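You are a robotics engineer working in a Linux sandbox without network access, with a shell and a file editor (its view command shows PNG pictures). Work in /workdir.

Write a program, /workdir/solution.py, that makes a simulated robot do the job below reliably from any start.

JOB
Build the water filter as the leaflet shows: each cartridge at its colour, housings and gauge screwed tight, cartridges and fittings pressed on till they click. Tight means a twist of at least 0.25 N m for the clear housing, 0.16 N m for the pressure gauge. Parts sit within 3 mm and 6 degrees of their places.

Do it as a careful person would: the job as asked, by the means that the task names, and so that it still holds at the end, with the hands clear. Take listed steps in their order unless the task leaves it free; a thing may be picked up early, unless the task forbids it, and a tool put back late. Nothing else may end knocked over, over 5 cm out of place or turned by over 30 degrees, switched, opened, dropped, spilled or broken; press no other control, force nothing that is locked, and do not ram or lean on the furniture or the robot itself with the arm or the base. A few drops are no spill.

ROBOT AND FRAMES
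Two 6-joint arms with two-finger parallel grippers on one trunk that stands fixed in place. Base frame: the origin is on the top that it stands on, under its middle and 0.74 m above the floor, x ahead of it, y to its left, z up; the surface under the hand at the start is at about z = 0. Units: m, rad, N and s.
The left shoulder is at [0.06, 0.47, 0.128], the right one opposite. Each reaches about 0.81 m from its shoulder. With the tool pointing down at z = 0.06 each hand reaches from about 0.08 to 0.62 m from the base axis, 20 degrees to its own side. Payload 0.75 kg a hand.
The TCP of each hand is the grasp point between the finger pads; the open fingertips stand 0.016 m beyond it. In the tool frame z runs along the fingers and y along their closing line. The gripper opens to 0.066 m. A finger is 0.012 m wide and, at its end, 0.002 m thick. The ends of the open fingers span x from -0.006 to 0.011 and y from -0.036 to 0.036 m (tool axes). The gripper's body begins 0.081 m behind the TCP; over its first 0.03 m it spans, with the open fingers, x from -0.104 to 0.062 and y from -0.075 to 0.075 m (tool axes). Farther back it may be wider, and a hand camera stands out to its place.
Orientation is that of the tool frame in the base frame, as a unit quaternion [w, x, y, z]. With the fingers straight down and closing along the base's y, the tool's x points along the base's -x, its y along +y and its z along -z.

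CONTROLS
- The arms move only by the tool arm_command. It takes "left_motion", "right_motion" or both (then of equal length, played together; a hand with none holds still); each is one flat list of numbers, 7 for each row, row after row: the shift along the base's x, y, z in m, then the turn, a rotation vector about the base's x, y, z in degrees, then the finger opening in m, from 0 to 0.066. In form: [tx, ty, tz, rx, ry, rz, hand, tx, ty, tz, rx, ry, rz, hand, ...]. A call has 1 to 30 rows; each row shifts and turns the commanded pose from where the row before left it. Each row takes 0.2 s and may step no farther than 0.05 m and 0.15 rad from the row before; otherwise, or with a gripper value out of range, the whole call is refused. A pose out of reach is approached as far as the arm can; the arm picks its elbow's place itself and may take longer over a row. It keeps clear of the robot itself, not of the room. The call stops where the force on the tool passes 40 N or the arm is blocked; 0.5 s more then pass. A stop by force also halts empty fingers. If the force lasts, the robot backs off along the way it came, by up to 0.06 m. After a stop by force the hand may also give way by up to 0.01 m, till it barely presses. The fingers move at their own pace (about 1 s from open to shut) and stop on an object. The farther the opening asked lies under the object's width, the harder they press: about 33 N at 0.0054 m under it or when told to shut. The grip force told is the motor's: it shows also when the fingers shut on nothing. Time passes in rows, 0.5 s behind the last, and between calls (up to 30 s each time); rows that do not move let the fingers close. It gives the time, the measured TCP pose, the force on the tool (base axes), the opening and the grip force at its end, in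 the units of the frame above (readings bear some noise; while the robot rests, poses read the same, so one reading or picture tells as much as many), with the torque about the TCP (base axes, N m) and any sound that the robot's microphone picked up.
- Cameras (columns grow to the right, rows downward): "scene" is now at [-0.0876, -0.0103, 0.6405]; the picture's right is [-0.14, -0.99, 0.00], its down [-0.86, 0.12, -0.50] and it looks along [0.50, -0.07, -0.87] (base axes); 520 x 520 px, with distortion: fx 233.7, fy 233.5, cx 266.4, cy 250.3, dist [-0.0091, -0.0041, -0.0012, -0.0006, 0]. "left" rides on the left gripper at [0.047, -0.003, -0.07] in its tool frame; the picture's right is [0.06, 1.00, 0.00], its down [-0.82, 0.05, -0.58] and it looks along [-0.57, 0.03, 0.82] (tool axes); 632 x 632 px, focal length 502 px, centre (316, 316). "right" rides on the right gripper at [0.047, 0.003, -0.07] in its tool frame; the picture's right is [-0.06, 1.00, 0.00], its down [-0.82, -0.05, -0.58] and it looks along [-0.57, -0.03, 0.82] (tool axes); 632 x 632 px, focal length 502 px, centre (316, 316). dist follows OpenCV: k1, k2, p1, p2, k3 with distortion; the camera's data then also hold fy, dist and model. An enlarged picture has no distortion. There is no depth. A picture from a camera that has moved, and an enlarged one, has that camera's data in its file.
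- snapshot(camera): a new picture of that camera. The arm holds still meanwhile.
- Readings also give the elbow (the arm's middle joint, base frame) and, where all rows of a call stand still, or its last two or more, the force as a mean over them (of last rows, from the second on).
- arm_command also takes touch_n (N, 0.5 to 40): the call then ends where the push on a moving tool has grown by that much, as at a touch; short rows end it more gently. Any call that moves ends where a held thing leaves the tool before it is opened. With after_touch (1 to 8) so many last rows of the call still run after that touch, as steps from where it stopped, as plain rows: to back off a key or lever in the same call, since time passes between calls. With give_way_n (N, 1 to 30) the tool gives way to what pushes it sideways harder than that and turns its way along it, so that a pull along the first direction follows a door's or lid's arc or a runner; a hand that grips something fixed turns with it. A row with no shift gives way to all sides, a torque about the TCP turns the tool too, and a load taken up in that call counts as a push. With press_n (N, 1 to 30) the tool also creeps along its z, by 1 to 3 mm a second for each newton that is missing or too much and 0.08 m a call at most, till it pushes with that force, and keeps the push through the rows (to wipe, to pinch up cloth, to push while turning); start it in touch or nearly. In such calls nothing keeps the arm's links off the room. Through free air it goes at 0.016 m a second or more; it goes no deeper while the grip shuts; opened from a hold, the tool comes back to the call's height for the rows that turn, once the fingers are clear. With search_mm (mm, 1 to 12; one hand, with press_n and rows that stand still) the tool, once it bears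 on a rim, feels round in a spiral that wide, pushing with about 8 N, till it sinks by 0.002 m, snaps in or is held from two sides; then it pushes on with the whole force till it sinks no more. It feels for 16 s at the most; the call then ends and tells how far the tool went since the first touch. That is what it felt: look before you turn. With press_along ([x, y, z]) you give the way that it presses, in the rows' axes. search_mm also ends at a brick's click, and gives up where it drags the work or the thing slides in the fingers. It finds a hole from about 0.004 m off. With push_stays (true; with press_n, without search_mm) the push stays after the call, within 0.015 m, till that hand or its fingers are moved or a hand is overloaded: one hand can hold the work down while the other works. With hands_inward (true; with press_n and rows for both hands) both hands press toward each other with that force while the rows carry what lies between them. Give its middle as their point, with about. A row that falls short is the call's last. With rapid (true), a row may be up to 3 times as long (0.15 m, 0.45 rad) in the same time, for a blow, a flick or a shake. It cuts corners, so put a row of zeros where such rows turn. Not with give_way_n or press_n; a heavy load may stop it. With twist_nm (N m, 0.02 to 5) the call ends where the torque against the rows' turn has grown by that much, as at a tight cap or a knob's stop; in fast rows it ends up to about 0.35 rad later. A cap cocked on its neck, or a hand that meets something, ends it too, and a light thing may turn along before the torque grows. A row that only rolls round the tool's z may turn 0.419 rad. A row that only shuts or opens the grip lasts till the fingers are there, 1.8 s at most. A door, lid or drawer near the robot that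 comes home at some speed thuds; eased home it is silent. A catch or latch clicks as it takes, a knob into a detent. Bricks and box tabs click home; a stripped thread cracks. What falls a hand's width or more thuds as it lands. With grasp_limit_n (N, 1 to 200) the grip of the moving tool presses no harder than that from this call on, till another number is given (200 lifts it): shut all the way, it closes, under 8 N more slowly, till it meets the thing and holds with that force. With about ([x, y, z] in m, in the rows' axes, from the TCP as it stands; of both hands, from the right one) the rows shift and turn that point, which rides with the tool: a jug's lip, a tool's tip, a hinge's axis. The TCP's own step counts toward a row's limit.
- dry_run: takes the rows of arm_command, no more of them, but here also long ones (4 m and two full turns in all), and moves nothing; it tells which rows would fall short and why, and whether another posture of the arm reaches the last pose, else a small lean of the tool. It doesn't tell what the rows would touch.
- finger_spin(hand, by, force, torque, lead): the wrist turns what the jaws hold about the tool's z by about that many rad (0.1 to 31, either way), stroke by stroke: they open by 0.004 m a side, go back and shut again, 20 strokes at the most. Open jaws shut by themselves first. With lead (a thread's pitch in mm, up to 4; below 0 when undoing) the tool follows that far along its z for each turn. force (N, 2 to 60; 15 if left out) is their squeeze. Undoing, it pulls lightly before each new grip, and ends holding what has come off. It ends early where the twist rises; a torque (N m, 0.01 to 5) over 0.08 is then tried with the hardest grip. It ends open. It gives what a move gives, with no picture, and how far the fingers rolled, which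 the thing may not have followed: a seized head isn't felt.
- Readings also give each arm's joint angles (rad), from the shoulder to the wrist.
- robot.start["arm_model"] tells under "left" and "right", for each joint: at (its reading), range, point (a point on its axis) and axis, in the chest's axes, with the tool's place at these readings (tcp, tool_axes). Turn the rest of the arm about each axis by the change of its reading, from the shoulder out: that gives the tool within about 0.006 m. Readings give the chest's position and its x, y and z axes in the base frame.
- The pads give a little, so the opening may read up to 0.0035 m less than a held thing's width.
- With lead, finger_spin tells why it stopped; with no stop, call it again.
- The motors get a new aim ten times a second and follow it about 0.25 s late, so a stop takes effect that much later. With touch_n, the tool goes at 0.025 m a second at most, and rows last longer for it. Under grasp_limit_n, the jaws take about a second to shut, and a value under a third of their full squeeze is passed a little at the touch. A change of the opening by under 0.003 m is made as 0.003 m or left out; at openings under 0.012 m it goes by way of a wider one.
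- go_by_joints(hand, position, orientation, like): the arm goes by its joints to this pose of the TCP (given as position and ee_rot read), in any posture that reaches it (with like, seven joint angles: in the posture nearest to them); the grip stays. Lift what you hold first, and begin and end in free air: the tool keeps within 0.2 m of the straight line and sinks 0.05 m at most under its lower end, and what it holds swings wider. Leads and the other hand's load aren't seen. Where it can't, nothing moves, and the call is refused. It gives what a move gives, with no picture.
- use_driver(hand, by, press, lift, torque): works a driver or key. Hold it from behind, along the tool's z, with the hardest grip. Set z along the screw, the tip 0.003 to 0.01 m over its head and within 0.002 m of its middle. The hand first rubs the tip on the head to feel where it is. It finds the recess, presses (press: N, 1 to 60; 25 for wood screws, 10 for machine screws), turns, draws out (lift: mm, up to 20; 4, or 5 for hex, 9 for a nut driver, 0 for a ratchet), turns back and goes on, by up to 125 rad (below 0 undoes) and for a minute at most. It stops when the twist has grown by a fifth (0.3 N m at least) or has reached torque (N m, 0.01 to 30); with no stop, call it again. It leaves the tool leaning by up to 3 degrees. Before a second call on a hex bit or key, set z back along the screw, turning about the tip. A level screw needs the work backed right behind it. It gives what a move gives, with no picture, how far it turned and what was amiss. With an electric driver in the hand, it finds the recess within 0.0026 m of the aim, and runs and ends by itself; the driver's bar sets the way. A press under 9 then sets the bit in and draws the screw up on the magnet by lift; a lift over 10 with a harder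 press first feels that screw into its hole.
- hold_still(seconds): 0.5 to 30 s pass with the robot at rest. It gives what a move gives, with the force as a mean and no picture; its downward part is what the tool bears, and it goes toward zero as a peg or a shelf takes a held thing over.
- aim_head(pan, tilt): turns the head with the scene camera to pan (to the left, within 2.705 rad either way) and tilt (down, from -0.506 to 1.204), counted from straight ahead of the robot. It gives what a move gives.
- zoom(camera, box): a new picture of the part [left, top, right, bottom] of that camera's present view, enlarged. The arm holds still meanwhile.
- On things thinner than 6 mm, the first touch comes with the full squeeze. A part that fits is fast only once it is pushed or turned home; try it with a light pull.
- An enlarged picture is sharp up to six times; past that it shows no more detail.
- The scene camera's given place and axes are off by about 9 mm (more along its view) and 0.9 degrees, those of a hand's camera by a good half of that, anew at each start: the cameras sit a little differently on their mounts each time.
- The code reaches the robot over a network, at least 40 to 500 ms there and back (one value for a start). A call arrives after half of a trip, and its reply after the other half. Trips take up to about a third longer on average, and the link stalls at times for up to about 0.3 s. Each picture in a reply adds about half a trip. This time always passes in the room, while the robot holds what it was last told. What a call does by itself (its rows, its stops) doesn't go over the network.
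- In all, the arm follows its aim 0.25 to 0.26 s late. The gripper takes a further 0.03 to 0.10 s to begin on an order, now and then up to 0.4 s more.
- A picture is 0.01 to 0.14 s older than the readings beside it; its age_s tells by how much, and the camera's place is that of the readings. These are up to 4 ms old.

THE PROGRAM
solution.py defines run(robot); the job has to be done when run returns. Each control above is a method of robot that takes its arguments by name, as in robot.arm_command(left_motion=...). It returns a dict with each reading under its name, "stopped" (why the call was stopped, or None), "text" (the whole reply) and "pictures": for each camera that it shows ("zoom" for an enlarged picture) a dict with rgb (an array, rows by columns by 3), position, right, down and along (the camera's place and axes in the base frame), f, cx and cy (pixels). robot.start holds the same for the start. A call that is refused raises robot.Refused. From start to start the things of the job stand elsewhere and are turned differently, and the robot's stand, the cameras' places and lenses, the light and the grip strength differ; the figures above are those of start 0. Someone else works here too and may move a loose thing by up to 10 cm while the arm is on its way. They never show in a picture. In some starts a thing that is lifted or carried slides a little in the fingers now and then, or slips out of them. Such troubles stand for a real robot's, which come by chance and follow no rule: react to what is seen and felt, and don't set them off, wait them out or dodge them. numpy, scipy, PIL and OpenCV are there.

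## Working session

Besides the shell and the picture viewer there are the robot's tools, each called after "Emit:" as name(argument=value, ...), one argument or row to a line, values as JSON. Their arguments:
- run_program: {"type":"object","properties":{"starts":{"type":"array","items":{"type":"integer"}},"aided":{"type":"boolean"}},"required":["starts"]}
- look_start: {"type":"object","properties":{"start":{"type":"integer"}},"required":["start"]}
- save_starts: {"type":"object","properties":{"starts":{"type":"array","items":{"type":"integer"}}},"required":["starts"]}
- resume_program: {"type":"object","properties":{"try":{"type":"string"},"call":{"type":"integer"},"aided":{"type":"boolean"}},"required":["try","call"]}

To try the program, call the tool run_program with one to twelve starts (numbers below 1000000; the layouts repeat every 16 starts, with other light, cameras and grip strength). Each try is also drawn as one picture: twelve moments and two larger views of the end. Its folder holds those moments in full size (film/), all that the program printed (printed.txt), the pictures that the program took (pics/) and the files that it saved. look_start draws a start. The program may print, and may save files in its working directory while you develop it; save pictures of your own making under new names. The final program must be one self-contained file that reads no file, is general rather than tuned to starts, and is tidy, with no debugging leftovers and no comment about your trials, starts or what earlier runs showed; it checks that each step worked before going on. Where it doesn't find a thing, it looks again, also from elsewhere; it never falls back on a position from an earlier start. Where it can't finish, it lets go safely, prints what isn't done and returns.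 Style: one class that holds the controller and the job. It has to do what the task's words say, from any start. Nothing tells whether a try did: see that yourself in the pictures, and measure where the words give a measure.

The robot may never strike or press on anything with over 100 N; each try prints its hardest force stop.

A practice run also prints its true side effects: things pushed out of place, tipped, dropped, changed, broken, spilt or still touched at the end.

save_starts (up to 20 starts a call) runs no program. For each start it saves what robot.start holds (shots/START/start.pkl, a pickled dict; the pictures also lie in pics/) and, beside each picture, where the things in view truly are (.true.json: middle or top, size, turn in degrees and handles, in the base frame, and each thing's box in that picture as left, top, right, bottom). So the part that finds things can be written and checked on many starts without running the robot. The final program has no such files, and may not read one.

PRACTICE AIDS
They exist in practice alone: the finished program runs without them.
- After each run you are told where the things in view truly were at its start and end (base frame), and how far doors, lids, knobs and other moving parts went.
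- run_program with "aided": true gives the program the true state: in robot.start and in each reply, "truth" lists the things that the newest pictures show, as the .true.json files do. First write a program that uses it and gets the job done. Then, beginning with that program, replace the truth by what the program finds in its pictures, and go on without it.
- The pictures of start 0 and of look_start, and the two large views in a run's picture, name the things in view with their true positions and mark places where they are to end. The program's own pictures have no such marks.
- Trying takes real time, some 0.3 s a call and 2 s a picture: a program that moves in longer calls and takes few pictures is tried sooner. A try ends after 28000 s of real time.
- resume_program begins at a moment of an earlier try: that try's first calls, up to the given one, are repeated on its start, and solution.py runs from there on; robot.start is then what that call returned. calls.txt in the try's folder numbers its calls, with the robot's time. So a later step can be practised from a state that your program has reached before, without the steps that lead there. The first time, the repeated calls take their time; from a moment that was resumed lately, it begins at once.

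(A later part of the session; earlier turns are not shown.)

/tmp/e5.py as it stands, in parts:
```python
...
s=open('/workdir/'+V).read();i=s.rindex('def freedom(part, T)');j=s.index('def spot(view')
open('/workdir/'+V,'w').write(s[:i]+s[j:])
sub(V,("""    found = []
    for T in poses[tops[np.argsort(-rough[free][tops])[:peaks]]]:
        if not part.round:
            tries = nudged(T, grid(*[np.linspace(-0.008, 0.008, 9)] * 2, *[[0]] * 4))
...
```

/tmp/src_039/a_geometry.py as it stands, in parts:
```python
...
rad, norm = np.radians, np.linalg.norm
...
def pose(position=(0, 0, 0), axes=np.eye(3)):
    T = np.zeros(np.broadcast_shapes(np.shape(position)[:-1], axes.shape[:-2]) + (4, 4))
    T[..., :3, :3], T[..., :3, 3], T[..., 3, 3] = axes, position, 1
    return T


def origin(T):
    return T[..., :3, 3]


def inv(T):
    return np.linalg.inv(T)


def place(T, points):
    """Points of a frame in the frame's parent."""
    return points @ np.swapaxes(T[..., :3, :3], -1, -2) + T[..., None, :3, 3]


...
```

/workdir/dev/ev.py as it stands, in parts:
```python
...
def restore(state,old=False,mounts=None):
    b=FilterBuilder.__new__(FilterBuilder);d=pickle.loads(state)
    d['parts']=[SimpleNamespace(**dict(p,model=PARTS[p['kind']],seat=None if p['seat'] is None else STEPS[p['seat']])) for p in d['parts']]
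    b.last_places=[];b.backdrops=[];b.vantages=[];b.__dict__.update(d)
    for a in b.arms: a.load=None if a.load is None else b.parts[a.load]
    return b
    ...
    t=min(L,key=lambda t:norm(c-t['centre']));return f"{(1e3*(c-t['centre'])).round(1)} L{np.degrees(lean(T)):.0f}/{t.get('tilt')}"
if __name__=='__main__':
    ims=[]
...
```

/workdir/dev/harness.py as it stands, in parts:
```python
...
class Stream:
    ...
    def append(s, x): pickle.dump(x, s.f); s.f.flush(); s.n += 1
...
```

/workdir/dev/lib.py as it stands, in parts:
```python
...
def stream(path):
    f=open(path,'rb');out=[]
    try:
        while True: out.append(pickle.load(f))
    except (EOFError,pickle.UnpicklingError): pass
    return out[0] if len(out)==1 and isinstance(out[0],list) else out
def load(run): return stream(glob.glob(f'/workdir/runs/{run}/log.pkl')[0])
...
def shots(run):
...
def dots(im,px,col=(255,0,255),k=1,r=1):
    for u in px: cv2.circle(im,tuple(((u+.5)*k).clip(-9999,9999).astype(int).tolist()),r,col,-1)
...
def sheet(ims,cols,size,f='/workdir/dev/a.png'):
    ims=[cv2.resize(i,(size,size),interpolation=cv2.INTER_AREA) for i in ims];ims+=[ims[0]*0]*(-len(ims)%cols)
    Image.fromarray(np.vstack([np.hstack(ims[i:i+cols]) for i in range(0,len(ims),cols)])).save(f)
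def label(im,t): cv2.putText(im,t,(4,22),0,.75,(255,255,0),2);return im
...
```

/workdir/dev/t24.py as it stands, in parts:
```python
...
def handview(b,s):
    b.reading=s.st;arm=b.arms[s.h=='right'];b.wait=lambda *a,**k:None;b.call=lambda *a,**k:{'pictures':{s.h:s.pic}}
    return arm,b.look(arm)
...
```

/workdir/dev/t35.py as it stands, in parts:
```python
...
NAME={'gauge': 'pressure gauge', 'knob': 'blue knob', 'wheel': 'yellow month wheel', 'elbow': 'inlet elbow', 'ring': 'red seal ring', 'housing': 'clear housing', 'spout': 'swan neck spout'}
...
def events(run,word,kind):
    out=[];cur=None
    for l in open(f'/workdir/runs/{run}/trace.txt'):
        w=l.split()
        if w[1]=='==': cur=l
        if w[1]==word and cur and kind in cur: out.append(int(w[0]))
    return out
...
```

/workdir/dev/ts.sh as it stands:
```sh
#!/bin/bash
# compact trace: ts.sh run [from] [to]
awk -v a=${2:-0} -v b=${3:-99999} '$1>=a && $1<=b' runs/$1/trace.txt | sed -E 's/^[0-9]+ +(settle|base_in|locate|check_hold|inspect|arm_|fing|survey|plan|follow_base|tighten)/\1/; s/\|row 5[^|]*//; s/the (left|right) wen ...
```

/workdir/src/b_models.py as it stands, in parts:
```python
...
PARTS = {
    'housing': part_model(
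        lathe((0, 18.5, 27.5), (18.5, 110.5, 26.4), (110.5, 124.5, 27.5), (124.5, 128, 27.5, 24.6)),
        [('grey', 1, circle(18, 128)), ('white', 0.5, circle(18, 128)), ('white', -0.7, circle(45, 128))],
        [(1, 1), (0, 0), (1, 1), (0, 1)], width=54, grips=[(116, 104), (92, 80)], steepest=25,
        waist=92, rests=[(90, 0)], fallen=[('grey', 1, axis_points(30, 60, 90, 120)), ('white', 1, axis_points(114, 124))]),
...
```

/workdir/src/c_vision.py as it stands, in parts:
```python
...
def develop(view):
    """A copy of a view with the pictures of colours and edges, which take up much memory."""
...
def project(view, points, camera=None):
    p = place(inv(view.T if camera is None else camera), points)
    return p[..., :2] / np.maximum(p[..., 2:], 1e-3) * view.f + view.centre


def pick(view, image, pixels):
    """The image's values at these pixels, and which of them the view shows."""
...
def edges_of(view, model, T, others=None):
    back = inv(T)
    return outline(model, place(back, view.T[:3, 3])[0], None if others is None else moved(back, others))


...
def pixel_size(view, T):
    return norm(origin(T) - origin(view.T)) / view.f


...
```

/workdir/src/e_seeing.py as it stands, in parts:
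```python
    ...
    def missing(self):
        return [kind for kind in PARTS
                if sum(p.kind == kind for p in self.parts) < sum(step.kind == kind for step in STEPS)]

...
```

Emit:
run_program(
  starts=[146,147,148,149],
  aided=true,
)

```text
start 146: the program ran to its end; ended at 3808 s after 1352 calls; force stops 1, the hardest at 54 N; side effects: none; picture: runs/040_start146/film.png
truly, at the start (base frame, m): red seal ring middle [0.449, -0.014, 0.015], turned -78.0 degrees; red seal ring middle [0.464, -0.084, 0.015], turned -78.0 degrees; red seal ring middle [0.479, -0.155, 0.015], turned -78.0 degrees; white cartridge middle [0.213, 0.296, 0.044], turned 139.0 degrees; clear housing middle [0.116, -0.274, 0.064], turned 18.0 degrees; black cartridge middle [0.095, 0.18, 0.044], turned -46.0 degrees; clear housing middle [0.295, -0.295, 0.064], turned -19.0 degrees; green cartridge middle [0.31, 0.26, 0.044], turned -154.0 degrees; clear housing middle [0.438, -0.252, 0.064], turned 136.0 degrees; inlet elbow middle [0.394, 0.263, 0.018], turned 179.0 degrees; blue knob middle [0.375, -0.394, 0.014], turned 100.0 degrees; swan neck spout middle [0.085, -0.098, 0.07], turned 148.0 degrees; yellow month wheel middle [0.132, 0.044, 0.007], turned 42.0 degrees; pressure gauge middle [0.422, 0.429, 0.017], turned -165.0 degrees; filter base middle [0.315, 0.0, 0.035], turned -90.0 degrees; ring rest middle [0.464, -0.084, 0.006], turned -78.0 degrees
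truly, at the end (base frame, m): red seal ring middle [0.335, 0.083, 0.036], turned -90.0 degrees; red seal ring middle [0.464, -0.084, 0.015], turned -78.0 degrees; red seal ring middle [0.479, -0.155, 0.015], turned -78.0 degrees; white cartridge middle [0.335, 0.082, 0.097], turned -132.0 degrees; clear housing middle [0.116, -0.274, 0.064], turned 18.0 degrees; black cartridge middle [0.095, 0.18, 0.044], turned -46.0 degrees; clear housing middle [0.347, -0.224, 0.064], turned -59.0 degrees; green cartridge middle [0.313, 0.263, 0.044], turned -151.0 degrees; clear housing middle [0.335, 0.082, 0.111], turned -167.0 degrees; inlet elbow middle [0.349, 0.166, 0.051], turned -89.0 degrees; blue knob middle [0.212, -0.499, 0.017], turned 82.0 degrees; swan neck spout middle [0.283, -0.127, 0.103], turned 150.0 degrees; yellow month wheel middle [0.269, 0.0, 0.04], turned 6.0 degrees; pressure gauge middle [0.277, 0.152, 0.055], turned -74.0 degrees; leaflet middle [0.579, 0.32, 0.133], turned -90.0 degrees
gauge True; knob False; wheel True; elbow True; ring True; white cartridge True; housing True; spout False; cpu 1449 254 MB

start 147: the program ran to its end; ended at 5606 s after 1556 calls; force stops 0; side effects: none; picture: runs/040_start147/film.png
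truly, at the start (base frame, m): red seal ring middle [0.481, 0.057, 0.015], turned -75.0 degrees; red seal ring middle [0.5, -0.013, 0.015], turned -75.0 degrees; red seal ring middle [0.519, -0.082, 0.015], turned -75.0 degrees; white cartridge middle [0.353, 0.248, 0.044], turned -25.0 degrees; clear housing middle [0.223, -0.364, 0.064], turned 161.0 degrees; black cartridge middle [0.19, 0.16, 0.044], turned -118.0 degrees; clear housing middle [0.256, -0.252, 0.064], turned -148.0 degrees; green cartridge middle [0.435, 0.226, 0.044], turned -99.0 degrees; clear housing middle [0.501, -0.202, 0.064], turned -30.0 degrees; inlet elbow middle [0.247, 0.423, 0.018], turned 104.0 degrees; blue knob middle [0.118, 0.036, 0.014], turned 105.0 degrees; swan neck spout middle [0.112, -0.166, 0.07], turned 138.0 degrees; yellow month wheel middle [0.177, 0.234, 0.007], turned 157.0 degrees; pressure gauge middle [0.283, 0.326, 0.017], turned 55.0 degrees; filter base middle [0.315, 0.0, 0.035], turned -90.0 degrees; ring rest middle [0.5, -0.013, 0.006], turned -75.0 degrees
truly, at the end (base frame, m): red seal ring middle [0.503, 0.062, 0.012], turned -72.0 degrees; red seal ring middle [0.495, -0.01, 0.015], turned -74.0 degrees; red seal ring middle [0.335, 0.0, 0.036], turned -84.0 degrees; white cartridge middle [0.353, 0.248, 0.044], turned -25.0 degrees; clear housing middle [0.335, 0.0, 0.111], turned -166.0 degrees; black cartridge middle [0.335, 0.0, 0.097], turned -121.0 degrees; clear housing middle [0.256, -0.252, 0.064], turned -148.0 degrees; green cartridge middle [0.435, 0.226, 0.044], turned -99.0 degrees; clear housing middle [0.457, -0.158, 0.064], turned -47.0 degrees; inlet elbow middle [0.154, 0.353, 0.018], turned 69.0 degrees; blue knob middle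 [0.149, 0.04, 0.014], turned -116.0 degrees; swan neck spout middle [0.227, -0.162, 0.03], turned 102.0 degrees; yellow month wheel middle [0.269, 0.0, 0.04], turned -6.0 degrees; pressure gauge middle [0.277, 0.152, 0.055], turned 35.0 degrees; foot gasket middle [0.215, -0.56, 0.014], turned -90.0 degrees; slip ring middle [0.215, -0.63, 0.016], turned -90.0 degrees
gauge True; knob False; wheel True; elbow False; ring True; black cartridge True; housing True; spout False; cpu 2724 264 MB

start 148: the program ran to its end; ended at 6113 s after 1703 calls; force stops 0; side effects: none; picture: runs/040_start148/film.png
truly, at the start (base frame, m): red seal ring middle [0.54, -0.013, 0.015], turned -93.0 degrees; red seal ring middle [0.536, -0.084, 0.015], turned -93.0 degrees; red seal ring middle [0.531, -0.156, 0.015], turned -93.0 degrees; white cartridge middle [0.331, 0.273, 0.044], turned -148.0 degrees; clear housing middle [0.207, -0.241, 0.064], turned -25.0 degrees; black cartridge middle [0.256, 0.207, 0.044], turned -44.0 degrees; clear housing middle [0.26, -0.343, 0.064], turned -61.0 degrees; green cartridge middle [0.445, 0.196, 0.044], turned 124.0 degrees; clear housing middle [0.498, -0.248, 0.064], turned -87.0 degrees; inlet elbow middle [0.207, 0.397, 0.018], turned -48.0 degrees; blue knob middle [0.425, -0.465, 0.014], turned -32.0 degrees; swan neck spout middle [0.393, -0.311, 0.07], turned 117.0 degrees; yellow month wheel middle [0.185, 0.296, 0.007], turned -155.0 degrees; pressure gauge middle [0.479, 0.384, 0.017], turned -106.0 degrees; foot flange middle [0.355, -0.63, 0.006], turned -90.0 degrees; valve cartridge middle [0.355, -0.72, 0.03], turned -90.0 degrees
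truly, at the end (base frame, m): red seal ring middle [0.54, -0.013, 0.015], turned -93.0 degrees; red seal ring middle [0.535, -0.084, 0.015], turned -93.0 degrees; red seal ring middle [0.384, -0.132, 0.036], turned -89.0 degrees; white cartridge middle [0.331, 0.273, 0.044], turned -148.0 degrees; clear housing middle [0.199, -0.242, 0.064], turned -26.0 degrees; black cartridge middle [0.256, 0.207, 0.044], turned -44.0 degrees; clear housing middle [0.385, -0.132, 0.111], turned -61.0 degrees; green cartridge middle [0.385, -0.132, 0.097], turned -75.0 degrees; clear housing middle [0.498, -0.248, 0.064], turned -87.0 degrees; inlet elbow middle [0.217, 0.288, 0.018], turned 90.0 degrees; blue knob middle [0.427, -0.421, 0.015], turned -65.0 degrees; swan neck spout middle [0.306, -0.266, 0.023], turned 65.0 degrees; yellow month wheel middle [0.319, -0.05, 0.04], turned 152.0 degrees; pressure gauge middle [0.327, 0.102, 0.055], turned 152.0 degrees; foot gasket middle [0.265, -0.61, 0.014], turned -90.0 degrees; slip ring middle [0.265, -0.68, 0.016], turned -90.0 degrees
gauge True; knob False; wheel True; elbow False; ring True; green cartridge True; housing True; spout False; cpu 3024 266 MB

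start 149: the program ran to its end; ended at 586 s after 329 calls; force stops 0; side effects: none; picture: runs/040_start149/film.png
truly, at the start (base frame, m): red seal ring middle [0.491, -0.039, 0.015], turned -97.0 degrees; red seal ring middle [0.482, -0.11, 0.015], turned -97.0 degrees; red seal ring middle [0.474, -0.182, 0.015], turned -97.0 degrees; white cartridge middle [0.282, 0.247, 0.044], turned -64.0 degrees; clear housing middle [0.168, -0.224, 0.064], turned 137.0 degrees; black cartridge middle [0.148, 0.065, 0.044], turned 117.0 degrees; clear housing middle [0.145, -0.328, 0.064], turned -67.0 degrees; green cartridge middle [0.388, 0.203, 0.044], turned -13.0 degrees; clear housing middle [0.296, -0.302, 0.064], turned 119.0 degrees; inlet elbow middle [0.285, 0.336, 0.018], turned 44.0 degrees; blue knob middle [0.348, -0.445, 0.014], turned 109.0 degrees; swan neck spout middle [0.55, -0.307, 0.07], turned -6.0 degrees; yellow month wheel middle [0.165, 0.281, 0.007], turned -91.0 degrees; pressure gauge middle [0.425, 0.392, 0.017], turned -137.0 degrees; filter base middle [0.315, -0.05, 0.035], turned -90.0 degrees; ring rest middle [0.482, -0.11, 0.006], turned -97.0 degrees
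truly, at the end (base frame, m): red seal ring middle [0.491, -0.039, 0.015], turned -97.0 degrees; red seal ring middle [0.482, -0.11, 0.015], turned -97.0 degrees; red seal ring middle [0.474, -0.182, 0.015], turned -97.0 degrees; white cartridge middle [0.282, 0.247, 0.044], turned -64.0 degrees; clear housing middle [0.168, -0.224, 0.064], turned 137.0 degrees; black cartridge middle [0.148, 0.065, 0.044], turned 117.0 degrees; clear housing middle [0.145, -0.328, 0.064], turned -67.0 degrees; green cartridge middle [0.388, 0.203, 0.044], turned -13.0 degrees; clear housing middle [0.296, -0.302, 0.064], turned 119.0 degrees; inlet elbow middle [0.285, 0.336, 0.018], turned 44.0 degrees; blue knob middle [0.241, -0.509, 0.015], turned 110.0 degrees; swan neck spout middle [0.55, -0.307, 0.07], turned -6.0 degrees; yellow month wheel middle [0.165, 0.281, 0.007], turned -91.0 degrees; pressure gauge middle [0.277, 0.102, 0.055], turned 104.0 degrees; foot flange middle [0.305, -0.63, 0.006], turned -90.0 degrees; scrap tray middle [0.405, -0.69, 0.011], turned -90.0 degrees
gauge True; knob False; ne 1147, in examine
    self.identify(view, near)
    ~~~~~~~~~~~~~^^^^^^^^^^^^
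  File "solution.py", line 1847, in g
    _S.events.append((name, len(_S.rec.log) - 1 + 2 * (name == 'inspect'), part[0] if part else None, _dump(self)))
                                                                                                      ~~~~~^^^^^^
  File "solution.py", line 1840, in _dump
    d['arms'] = [SimpleNamespace(**dict(vars(a), load=None if a.load is None else [p is a.load for p in self.parts].index(True))) for a in self.arms]
                                                                                  ~~~~~~~~~~~~~~~~~~~~~~~~~~~~~~~~~~~~~~~^^^^^^
ValueError: True is not in list

cpu 75 243 MB
```

```bash
cd /workdir; for s in 146 147 148; do dev/ts.sh 040_start$s | sed -E 's/ ?[0-9]* ?examine \[[^]]*\] \[\]/./g; s/ s\[[^]]*\]//g; s/ [BF]\[[^]]*\]( q[0-9.]+)?//g; s/ q[-0-9.]+//g; s/ w0\.0/ w/g; s/went[^|]*\|it sank and bears again, or is held from two sides/sank/g' > /tmp/tr$s.txt; done; grep -n -E "knob" /tmp/tr146.txt | cut -c1-600 | head -5;  grep -E "== knob" /tmp/tr147.txt | cut -c1-400 | head -4; grep -E "== knob" /tmp/tr148.txt | cut -c1-400 | head -4;  dev/ts.sh 040_start149 | grep -E "== knob" | cut -c1-400 | head -4;  grep -h DROP runs/040*/trace.txt | cut -c1-120
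```

```text
1:6 find_base 45 calibrate left [-0.2 -0. 0.3 2.3 2.5 -0.2] [-5.0 -0.1 3.0] [15.6 -14.0 0.7] 80 calibrate right [ 0.2 0.4 -0. -1.7 1.5 -0.2] [-0.9 -2.2 -6.4] [8.9 -16.0 -0.7] 86 examine [0.4 0.25] elbow ['elbow [0.0 -0.4 0.7] L0/0 dyaw0.4'] 89 examine [0.46 0.09] spout [] 93 examine [ 0.09 -0.11] spout ['spout [-0.2 -0.5 0.3] L0/0 dyaw-0.7'] 96 examine [ 0.36 -0.36] ['knob [2.5 0.4 -2.1] L0/0'] plan left gauge at [0.43 0.413] tilt0 c0.0 loc [0.7 -0.7 1.2] L0/0 114 DROP gauge [0.39 0.43] [0.323, 0.457, 0.017] L180 
5:173 == gauge t347 180 examine [0.32 0.5 ] gauge ['gauge [2.8 -0.5 1.1] L0/0'] plan left gauge at [0.318 0.5 ] tilt0 c0.0 loc [1.7 -0.3 1.0] L0/0 hold [0.1 -0.2 -1.0] L1/0 w384 hold [0.8 -0.2 -1.2] L2/4 w386 sank hold [0.5 0.2 -1.2] L2/4 w386 inspect rel[0.2 -0.2 4.2] [0.2 -0.2 -0.8] L0/0 plan right knob at [ 0.381 -0.41 ] tilt0 c0.0 loc [2.5 0.2 -2.1] L0/0 230 DROP knob [ 0.39 -0.38] [0.381, -0.293, 0.014] L180 
6:230 == knob t437 236 examine [ 0.38 -0.31] knob ['knob [0.4 0.0 -0.4] L180/180'] plan right knob at [ 0.385 -0.31 ] tilt45 c17.1 relay[ 0.33 -0.45] L180>90 t45 loc [2.0 0.3 -1.8] L180/180 
7:254 == knob t483 262 examine [ 0.33 -0.44] knob ['knob [3.0 1.8 -3.3] L65/90'] plan right knob at [ 0.35 -0.447] tilt30 c1.3 relay[ 0.34 -0.44] L65>3 t38 loc [8.4 0.8 -3.9] L66/90 
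8:282 == knob t530 289 examine [ 0.34 -0.43] knob [] 293 examine [ 0.34 -0.44] ['knob [0.8 0.0 -2.2] L180/180'] plan right knob at [ 0.344 -0.432] tilt38 c16.4 relay[ 0.33 -0.45] L180>90 t52 loc [0.6 -0.3 -4.1] L180/180 
210 == knob t402 216 examine [0.1 0.19] knob ['knob [0.0 2.0 -0.5] L180/180'] plan left knob at [0.107 0.197] tilt45 c16.2 relay[0.13 0.09] L180>90 t45 loc [-1.1 0.3 -2.0] L180/180 
236 == knob t456 244 examine [0.14 0.08] knob ['knob [1.4 -2.9 -2.3] L65/90'] plan left knob at [0.138 0.067] tilt15 c1.7 relay[0.14 0.08] L65>5 t45 loc [1.2 -6.5 -2.0] L68/90 
263 == knob t513 272 examine [0.12 0.08] knob ['knob [0.4 -1.8 0.3] L66/180'] plan left knob at [0.13 0.09] tilt15 c1.5 relay[0.14 0.08] L66>1 t52 loc [-0.6 -1.4 -0.7] L68/180 
297 == knob t589 305 examine [0.15 0.08] knob ['knob [2.4 -2.3 -2.6] L65/90'] plan left knob at [0.15 0.068] tilt15 c1.7 relay[0.14 0.08] L65>5 t45 loc [2.5 -7.9 -3.9] L67/90 
212 == knob t417 218 examine [ 0.43 -0.47] knob ['knob [0.3 -2.4 -1.8] L66/90'] plan right knob at [ 0.439 -0.467] tilt15 c1.9 relay[ 0.42 -0.44] L66>6 t45 loc [2.2 -2.5 -3.3] L67/90 226 SETBACK the knob is not in the fingers 
235 == knob t457 242 examine [ 0.43 -0.47] knob ['knob [4.4 -9.9 -3.0] L65/90'] plan right knob at [ 0.44 -0.487] tilt15 c1.9 relay[ 0.42 -0.44] L65>2 t52 247 SETBACK the knob is not where it was 
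247 == knob t483 255 examine [ 0.43 -0.47] knob ['knob [0.5 -2.2 -2.3] L65/90'] plan right knob at [ 0.442 -0.471] tilt30 c1.3 relay[ 0.42 -0.44] L65>3 t38 loc [5.6 -4.8 -3.1] L65/90 265 SETBACK the knob is not in the fingers 
274 == knob t536 281 examine [ 0.43 -0.47] knob ['knob [1.1 -10.7 -2.5] L68/90'] plan right knob at [ 0.43 -0.494] tilt15 c2.4 relay[ 0.42 -0.44] L68>8 t45 loc [-1.8 -11.5 -2.8] L68/90 
202 == knob t360 F[0.0 -0.0 0.0] q0.82 208 examine [ 0.34 -0.28] knob ['knob [2.1 -0.7 -0.0] L65/67'] plan right knob at [ 0.357 -0.281] tilt30 c16.2 relay[ 0.37 -0.37] L65>65 t30 213 SETBACK the knob is not where it was 
213 == knob t380 F[0.0 -0.0 0.0] q0.82 221 examine [ 0.34 -0.28] knob ['knob [1.1 -0.4 1.3] L88/67'] plan right knob at [ 0.354 -0.292] tilt30 c21.5 relay[ 0.38 -0.42] L88>88 t0 226 SETBACK the knob is not where it was 
226 == knob t407 F[0.0 -0.0 0.0] q0.82 234 examine [ 0.34 -0.28] knob ['knob [2.3 -0.6 0.2] L64/67'] plan right knob at [ 0.358 -0.281] tilt30 c16.3 relay[ 0.37 -0.37] L64>64 t30 239 SETBACK the knob is not where it was 
239 == knob t432 F[0.0 -0.0 0.0] q0.82 247 examine [ 0.34 -0.28] knob ['knob [1.2 -4.2 -1.0] L67/67'] plan right knob at [ 0.35 -0.297] tilt30 c16.9 relay[ 0.37 -0.34] L67>68 t15 252 SETBACK the knob is not where it was 
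114 DROP gauge [0.39 0.43] [0.323, 0.457, 0.017] L180
230 DROP knob [ 0.39 -0.38] [0.381, -0.293, 0.014] L180
424 DROP wheel [0.24 0.01] [0.225, 0.059, 0.007] L180
544 DROP elbow [0.37 0.25] [0.363, 0.241, 0.011] L97
634 DROP ring [0.44 0.03] [0.464, -0.084, 0.015] L0 [0.441, 0.095, 0.003] L0 [0.479, -0.155, 0.015] L0
702 DROP white cartridge [0.26 0.22] [0.281, 0.246, 0.044] L0
756 DROP housing [ 0.35 -0.24] [0.347, -0.224, 0.064] L0 [0.116, -0.274, 0.064] L0 [0.438, -0.252, 0.064] L0
837 DROP spout [ 0.31 -0.16] [0.283, -0.127, 0.103] L0
110 DROP gauge [0.33 0.32] [0.383, 0.294, 0.017] L180
210 DROP knob [0.17 0.05] [0.096, 0.187, 0.014] L180
449 DROP wheel [0.23 0.1 ] [0.213, 0.096, 0.007] L0
507 DROP elbow [0.26 0.45] [0.157, 0.352, 0.018] L180
653 DROP ring [0.5  0.06] [0.495, -0.01, 0.015] L0 [0.503, 0.062, 0.012] L19 [0.514, -0.079, 0.015] L0
704 DROP black cartridge [0.27 0.09] [0.263, 0.083, 0.077] L0
777 DROP housing [ 0.46 -0.15] [0.223, -0.364, 0.064] L0 [0.457, -0.158, 0.064] L0 [0.256, -0.252, 0.064] L0
839 DROP spout [ 0.32 -0.17] [0.227, -0.162, 0.03] L111
110 DROP gauge [0.41 0.3 ] [0.486, 0.357, 0.017] L180
212 DROP knob [ 0.39 -0.42] [0.414, -0.452, 0.017] L90
426 DROP wheel [0.27 0.05] [0.271, 0.069, 0.007] L0
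481 DROP elbow [0.24 0.39] [0.202, 0.461, 0.018] L180
667 DROP ring [ 0.49 -0.12] [0.54, -0.013, 0.015] L0 [0.535, -0.084, 0.015] L0 [0.467, -0.095, 0.003] L0
759 DROP green cartridge [0.44 0.1 ] [0.48, 0.114, 0.018] L90
927 DROP housing [ 0.37 -0.22] [0.359, -0.206, 0.097] L0 [0.498, -0.248, 0.064] L0 [0.207, -0.241, 0.064] L0
984 DROP spout [ 0.39 -0.3 ] [0.306, -0.266, 0.023] L98
105 DROP gauge [0.43 0.37] [0.368, 0.378, 0.017] L180
202 DROP knob [ 0.32 -0.39] [0.35, -0.301, 0.015] L67
```

```bash
cd /workdir/dev; cat > t76.py <<'E'
from ev import *
# dataset of hand views showing a loose part of a kind, with truth
D=[]
for run in ['040_start146','040_start147','040_start148','040_start149']:
    S={s.i:s for s in shots(run)};seen=set()
    for name,i,pi,state in stream(f'/workdir/runs/{run}/events.pkl'):
        if name not in('identify','locate') or i not in S or i in seen: continue
        seen.add(i);b=restore(state);s=S[i]
        if s.h=='scene': continue
        kinds=b.missing() if name=='identify' else [b.parts[pi].kind]
        B=pose([min((.265,.315,.365),key=lambda x:abs(x-b.B0[0,3])),min((0,-.05),key=lambda y:abs(y-b.B0[1,3])),0]);v=None
        for t in s.truth or []:
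            for k in kinds:
                if t['name']==NAME.get(k,k) and k in('knob','elbow','spout','gauge','wheel'):
                    c=place(b.B0@inv(B),np.array(t['centre']))[0]
                    if v is None: arm,v=handview(b,s)
                    if pick(v,v.open,project(v,c[None]))[1].all() and norm(c-origin(v.T))<.3:
                        pl=SimpleNamespace(**vars(v.plain));pl.rgb=cv2.imencode('.png',pl.rgb)[1]
                        D.append(SimpleNamespace(run=run,i=i,name=name,kind=k,pi=pi,state=state,view=pl,t=t,c=c))
pickle.dump(D,open('/tmp/fallen2.pkl','wb'))
import collections;print(collections.Counter((d.kind,d.t['tilt']) for d in D))
E
python t76.py; cat > t77.py <<'E'
from ev import *
D=pickle.load(open('/tmp/fallen2.pkl','rb'))
def getview(d):
    v=SimpleNamespace(**vars(d.view));v.rgb=cv2.imdecode(v.rgb,1);return develop(v)
def zoomed(v,c,half,size,fits=(),m=None):
    c=project(v,c[None])[0];k=size/2/(half/pixel_size(v,pose(place(v.T,np.zeros(3))[0]+(.2*Z))));return c,k
def cropv(v,c3,half,size,fits=(),m=None):
    c=project(v,c3[None])[0];k=size/2/(half/pixel_size(v,pose(c3)));A=np.array([[k,0,size/2-c[0]*k],[0,k,size/2-c[1]*k]])
    im=cv2.warpAffine(v.rgb,A,(size,size),flags=cv2.INTER_CUBIC)
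    for T,col in fits: dots(im,project(v,place(T,edges_of(v,m,T)[0]))@A[:,:2].T+A[:,2]-.5,col)
    return im
if __name__=='__main__':
    ims=[]
    for d in [d for d in D if d.kind=='knob' and d.t['tilt'] not in(0,180)][::2][:20]:
        v=getview(d);b=restore(d.state);fits=[]
        if d.name=='locate': fits=[(b.parts[d.pi].T,(255,0,255))]
        ims.append(label(cropv(v,d.c,.028,280,fits,PARTS['knob']),f"{d.run[-3:]}:{d.i} {d.t['tilt']}"))
    sheet(ims,5,280)
E
python t77.py
```

```text
Counter({('spout', 0): 20, ('elbow', 180): 18, ('knob', 90): 14, ('knob', 180): 12, ('spout', 111): 12, ('gauge', 0): 10, ('spout', 98): 10, ('knob', 67): 8, ('wheel', 0): 6, ('gauge', 180): 5, ('elbow', 0): 5, ('gauge', 90): 4, ('knob', 0): 4, ('wheel', 180): 1, ('wheel', 83): 1, ('elbow', 97): 1})
```

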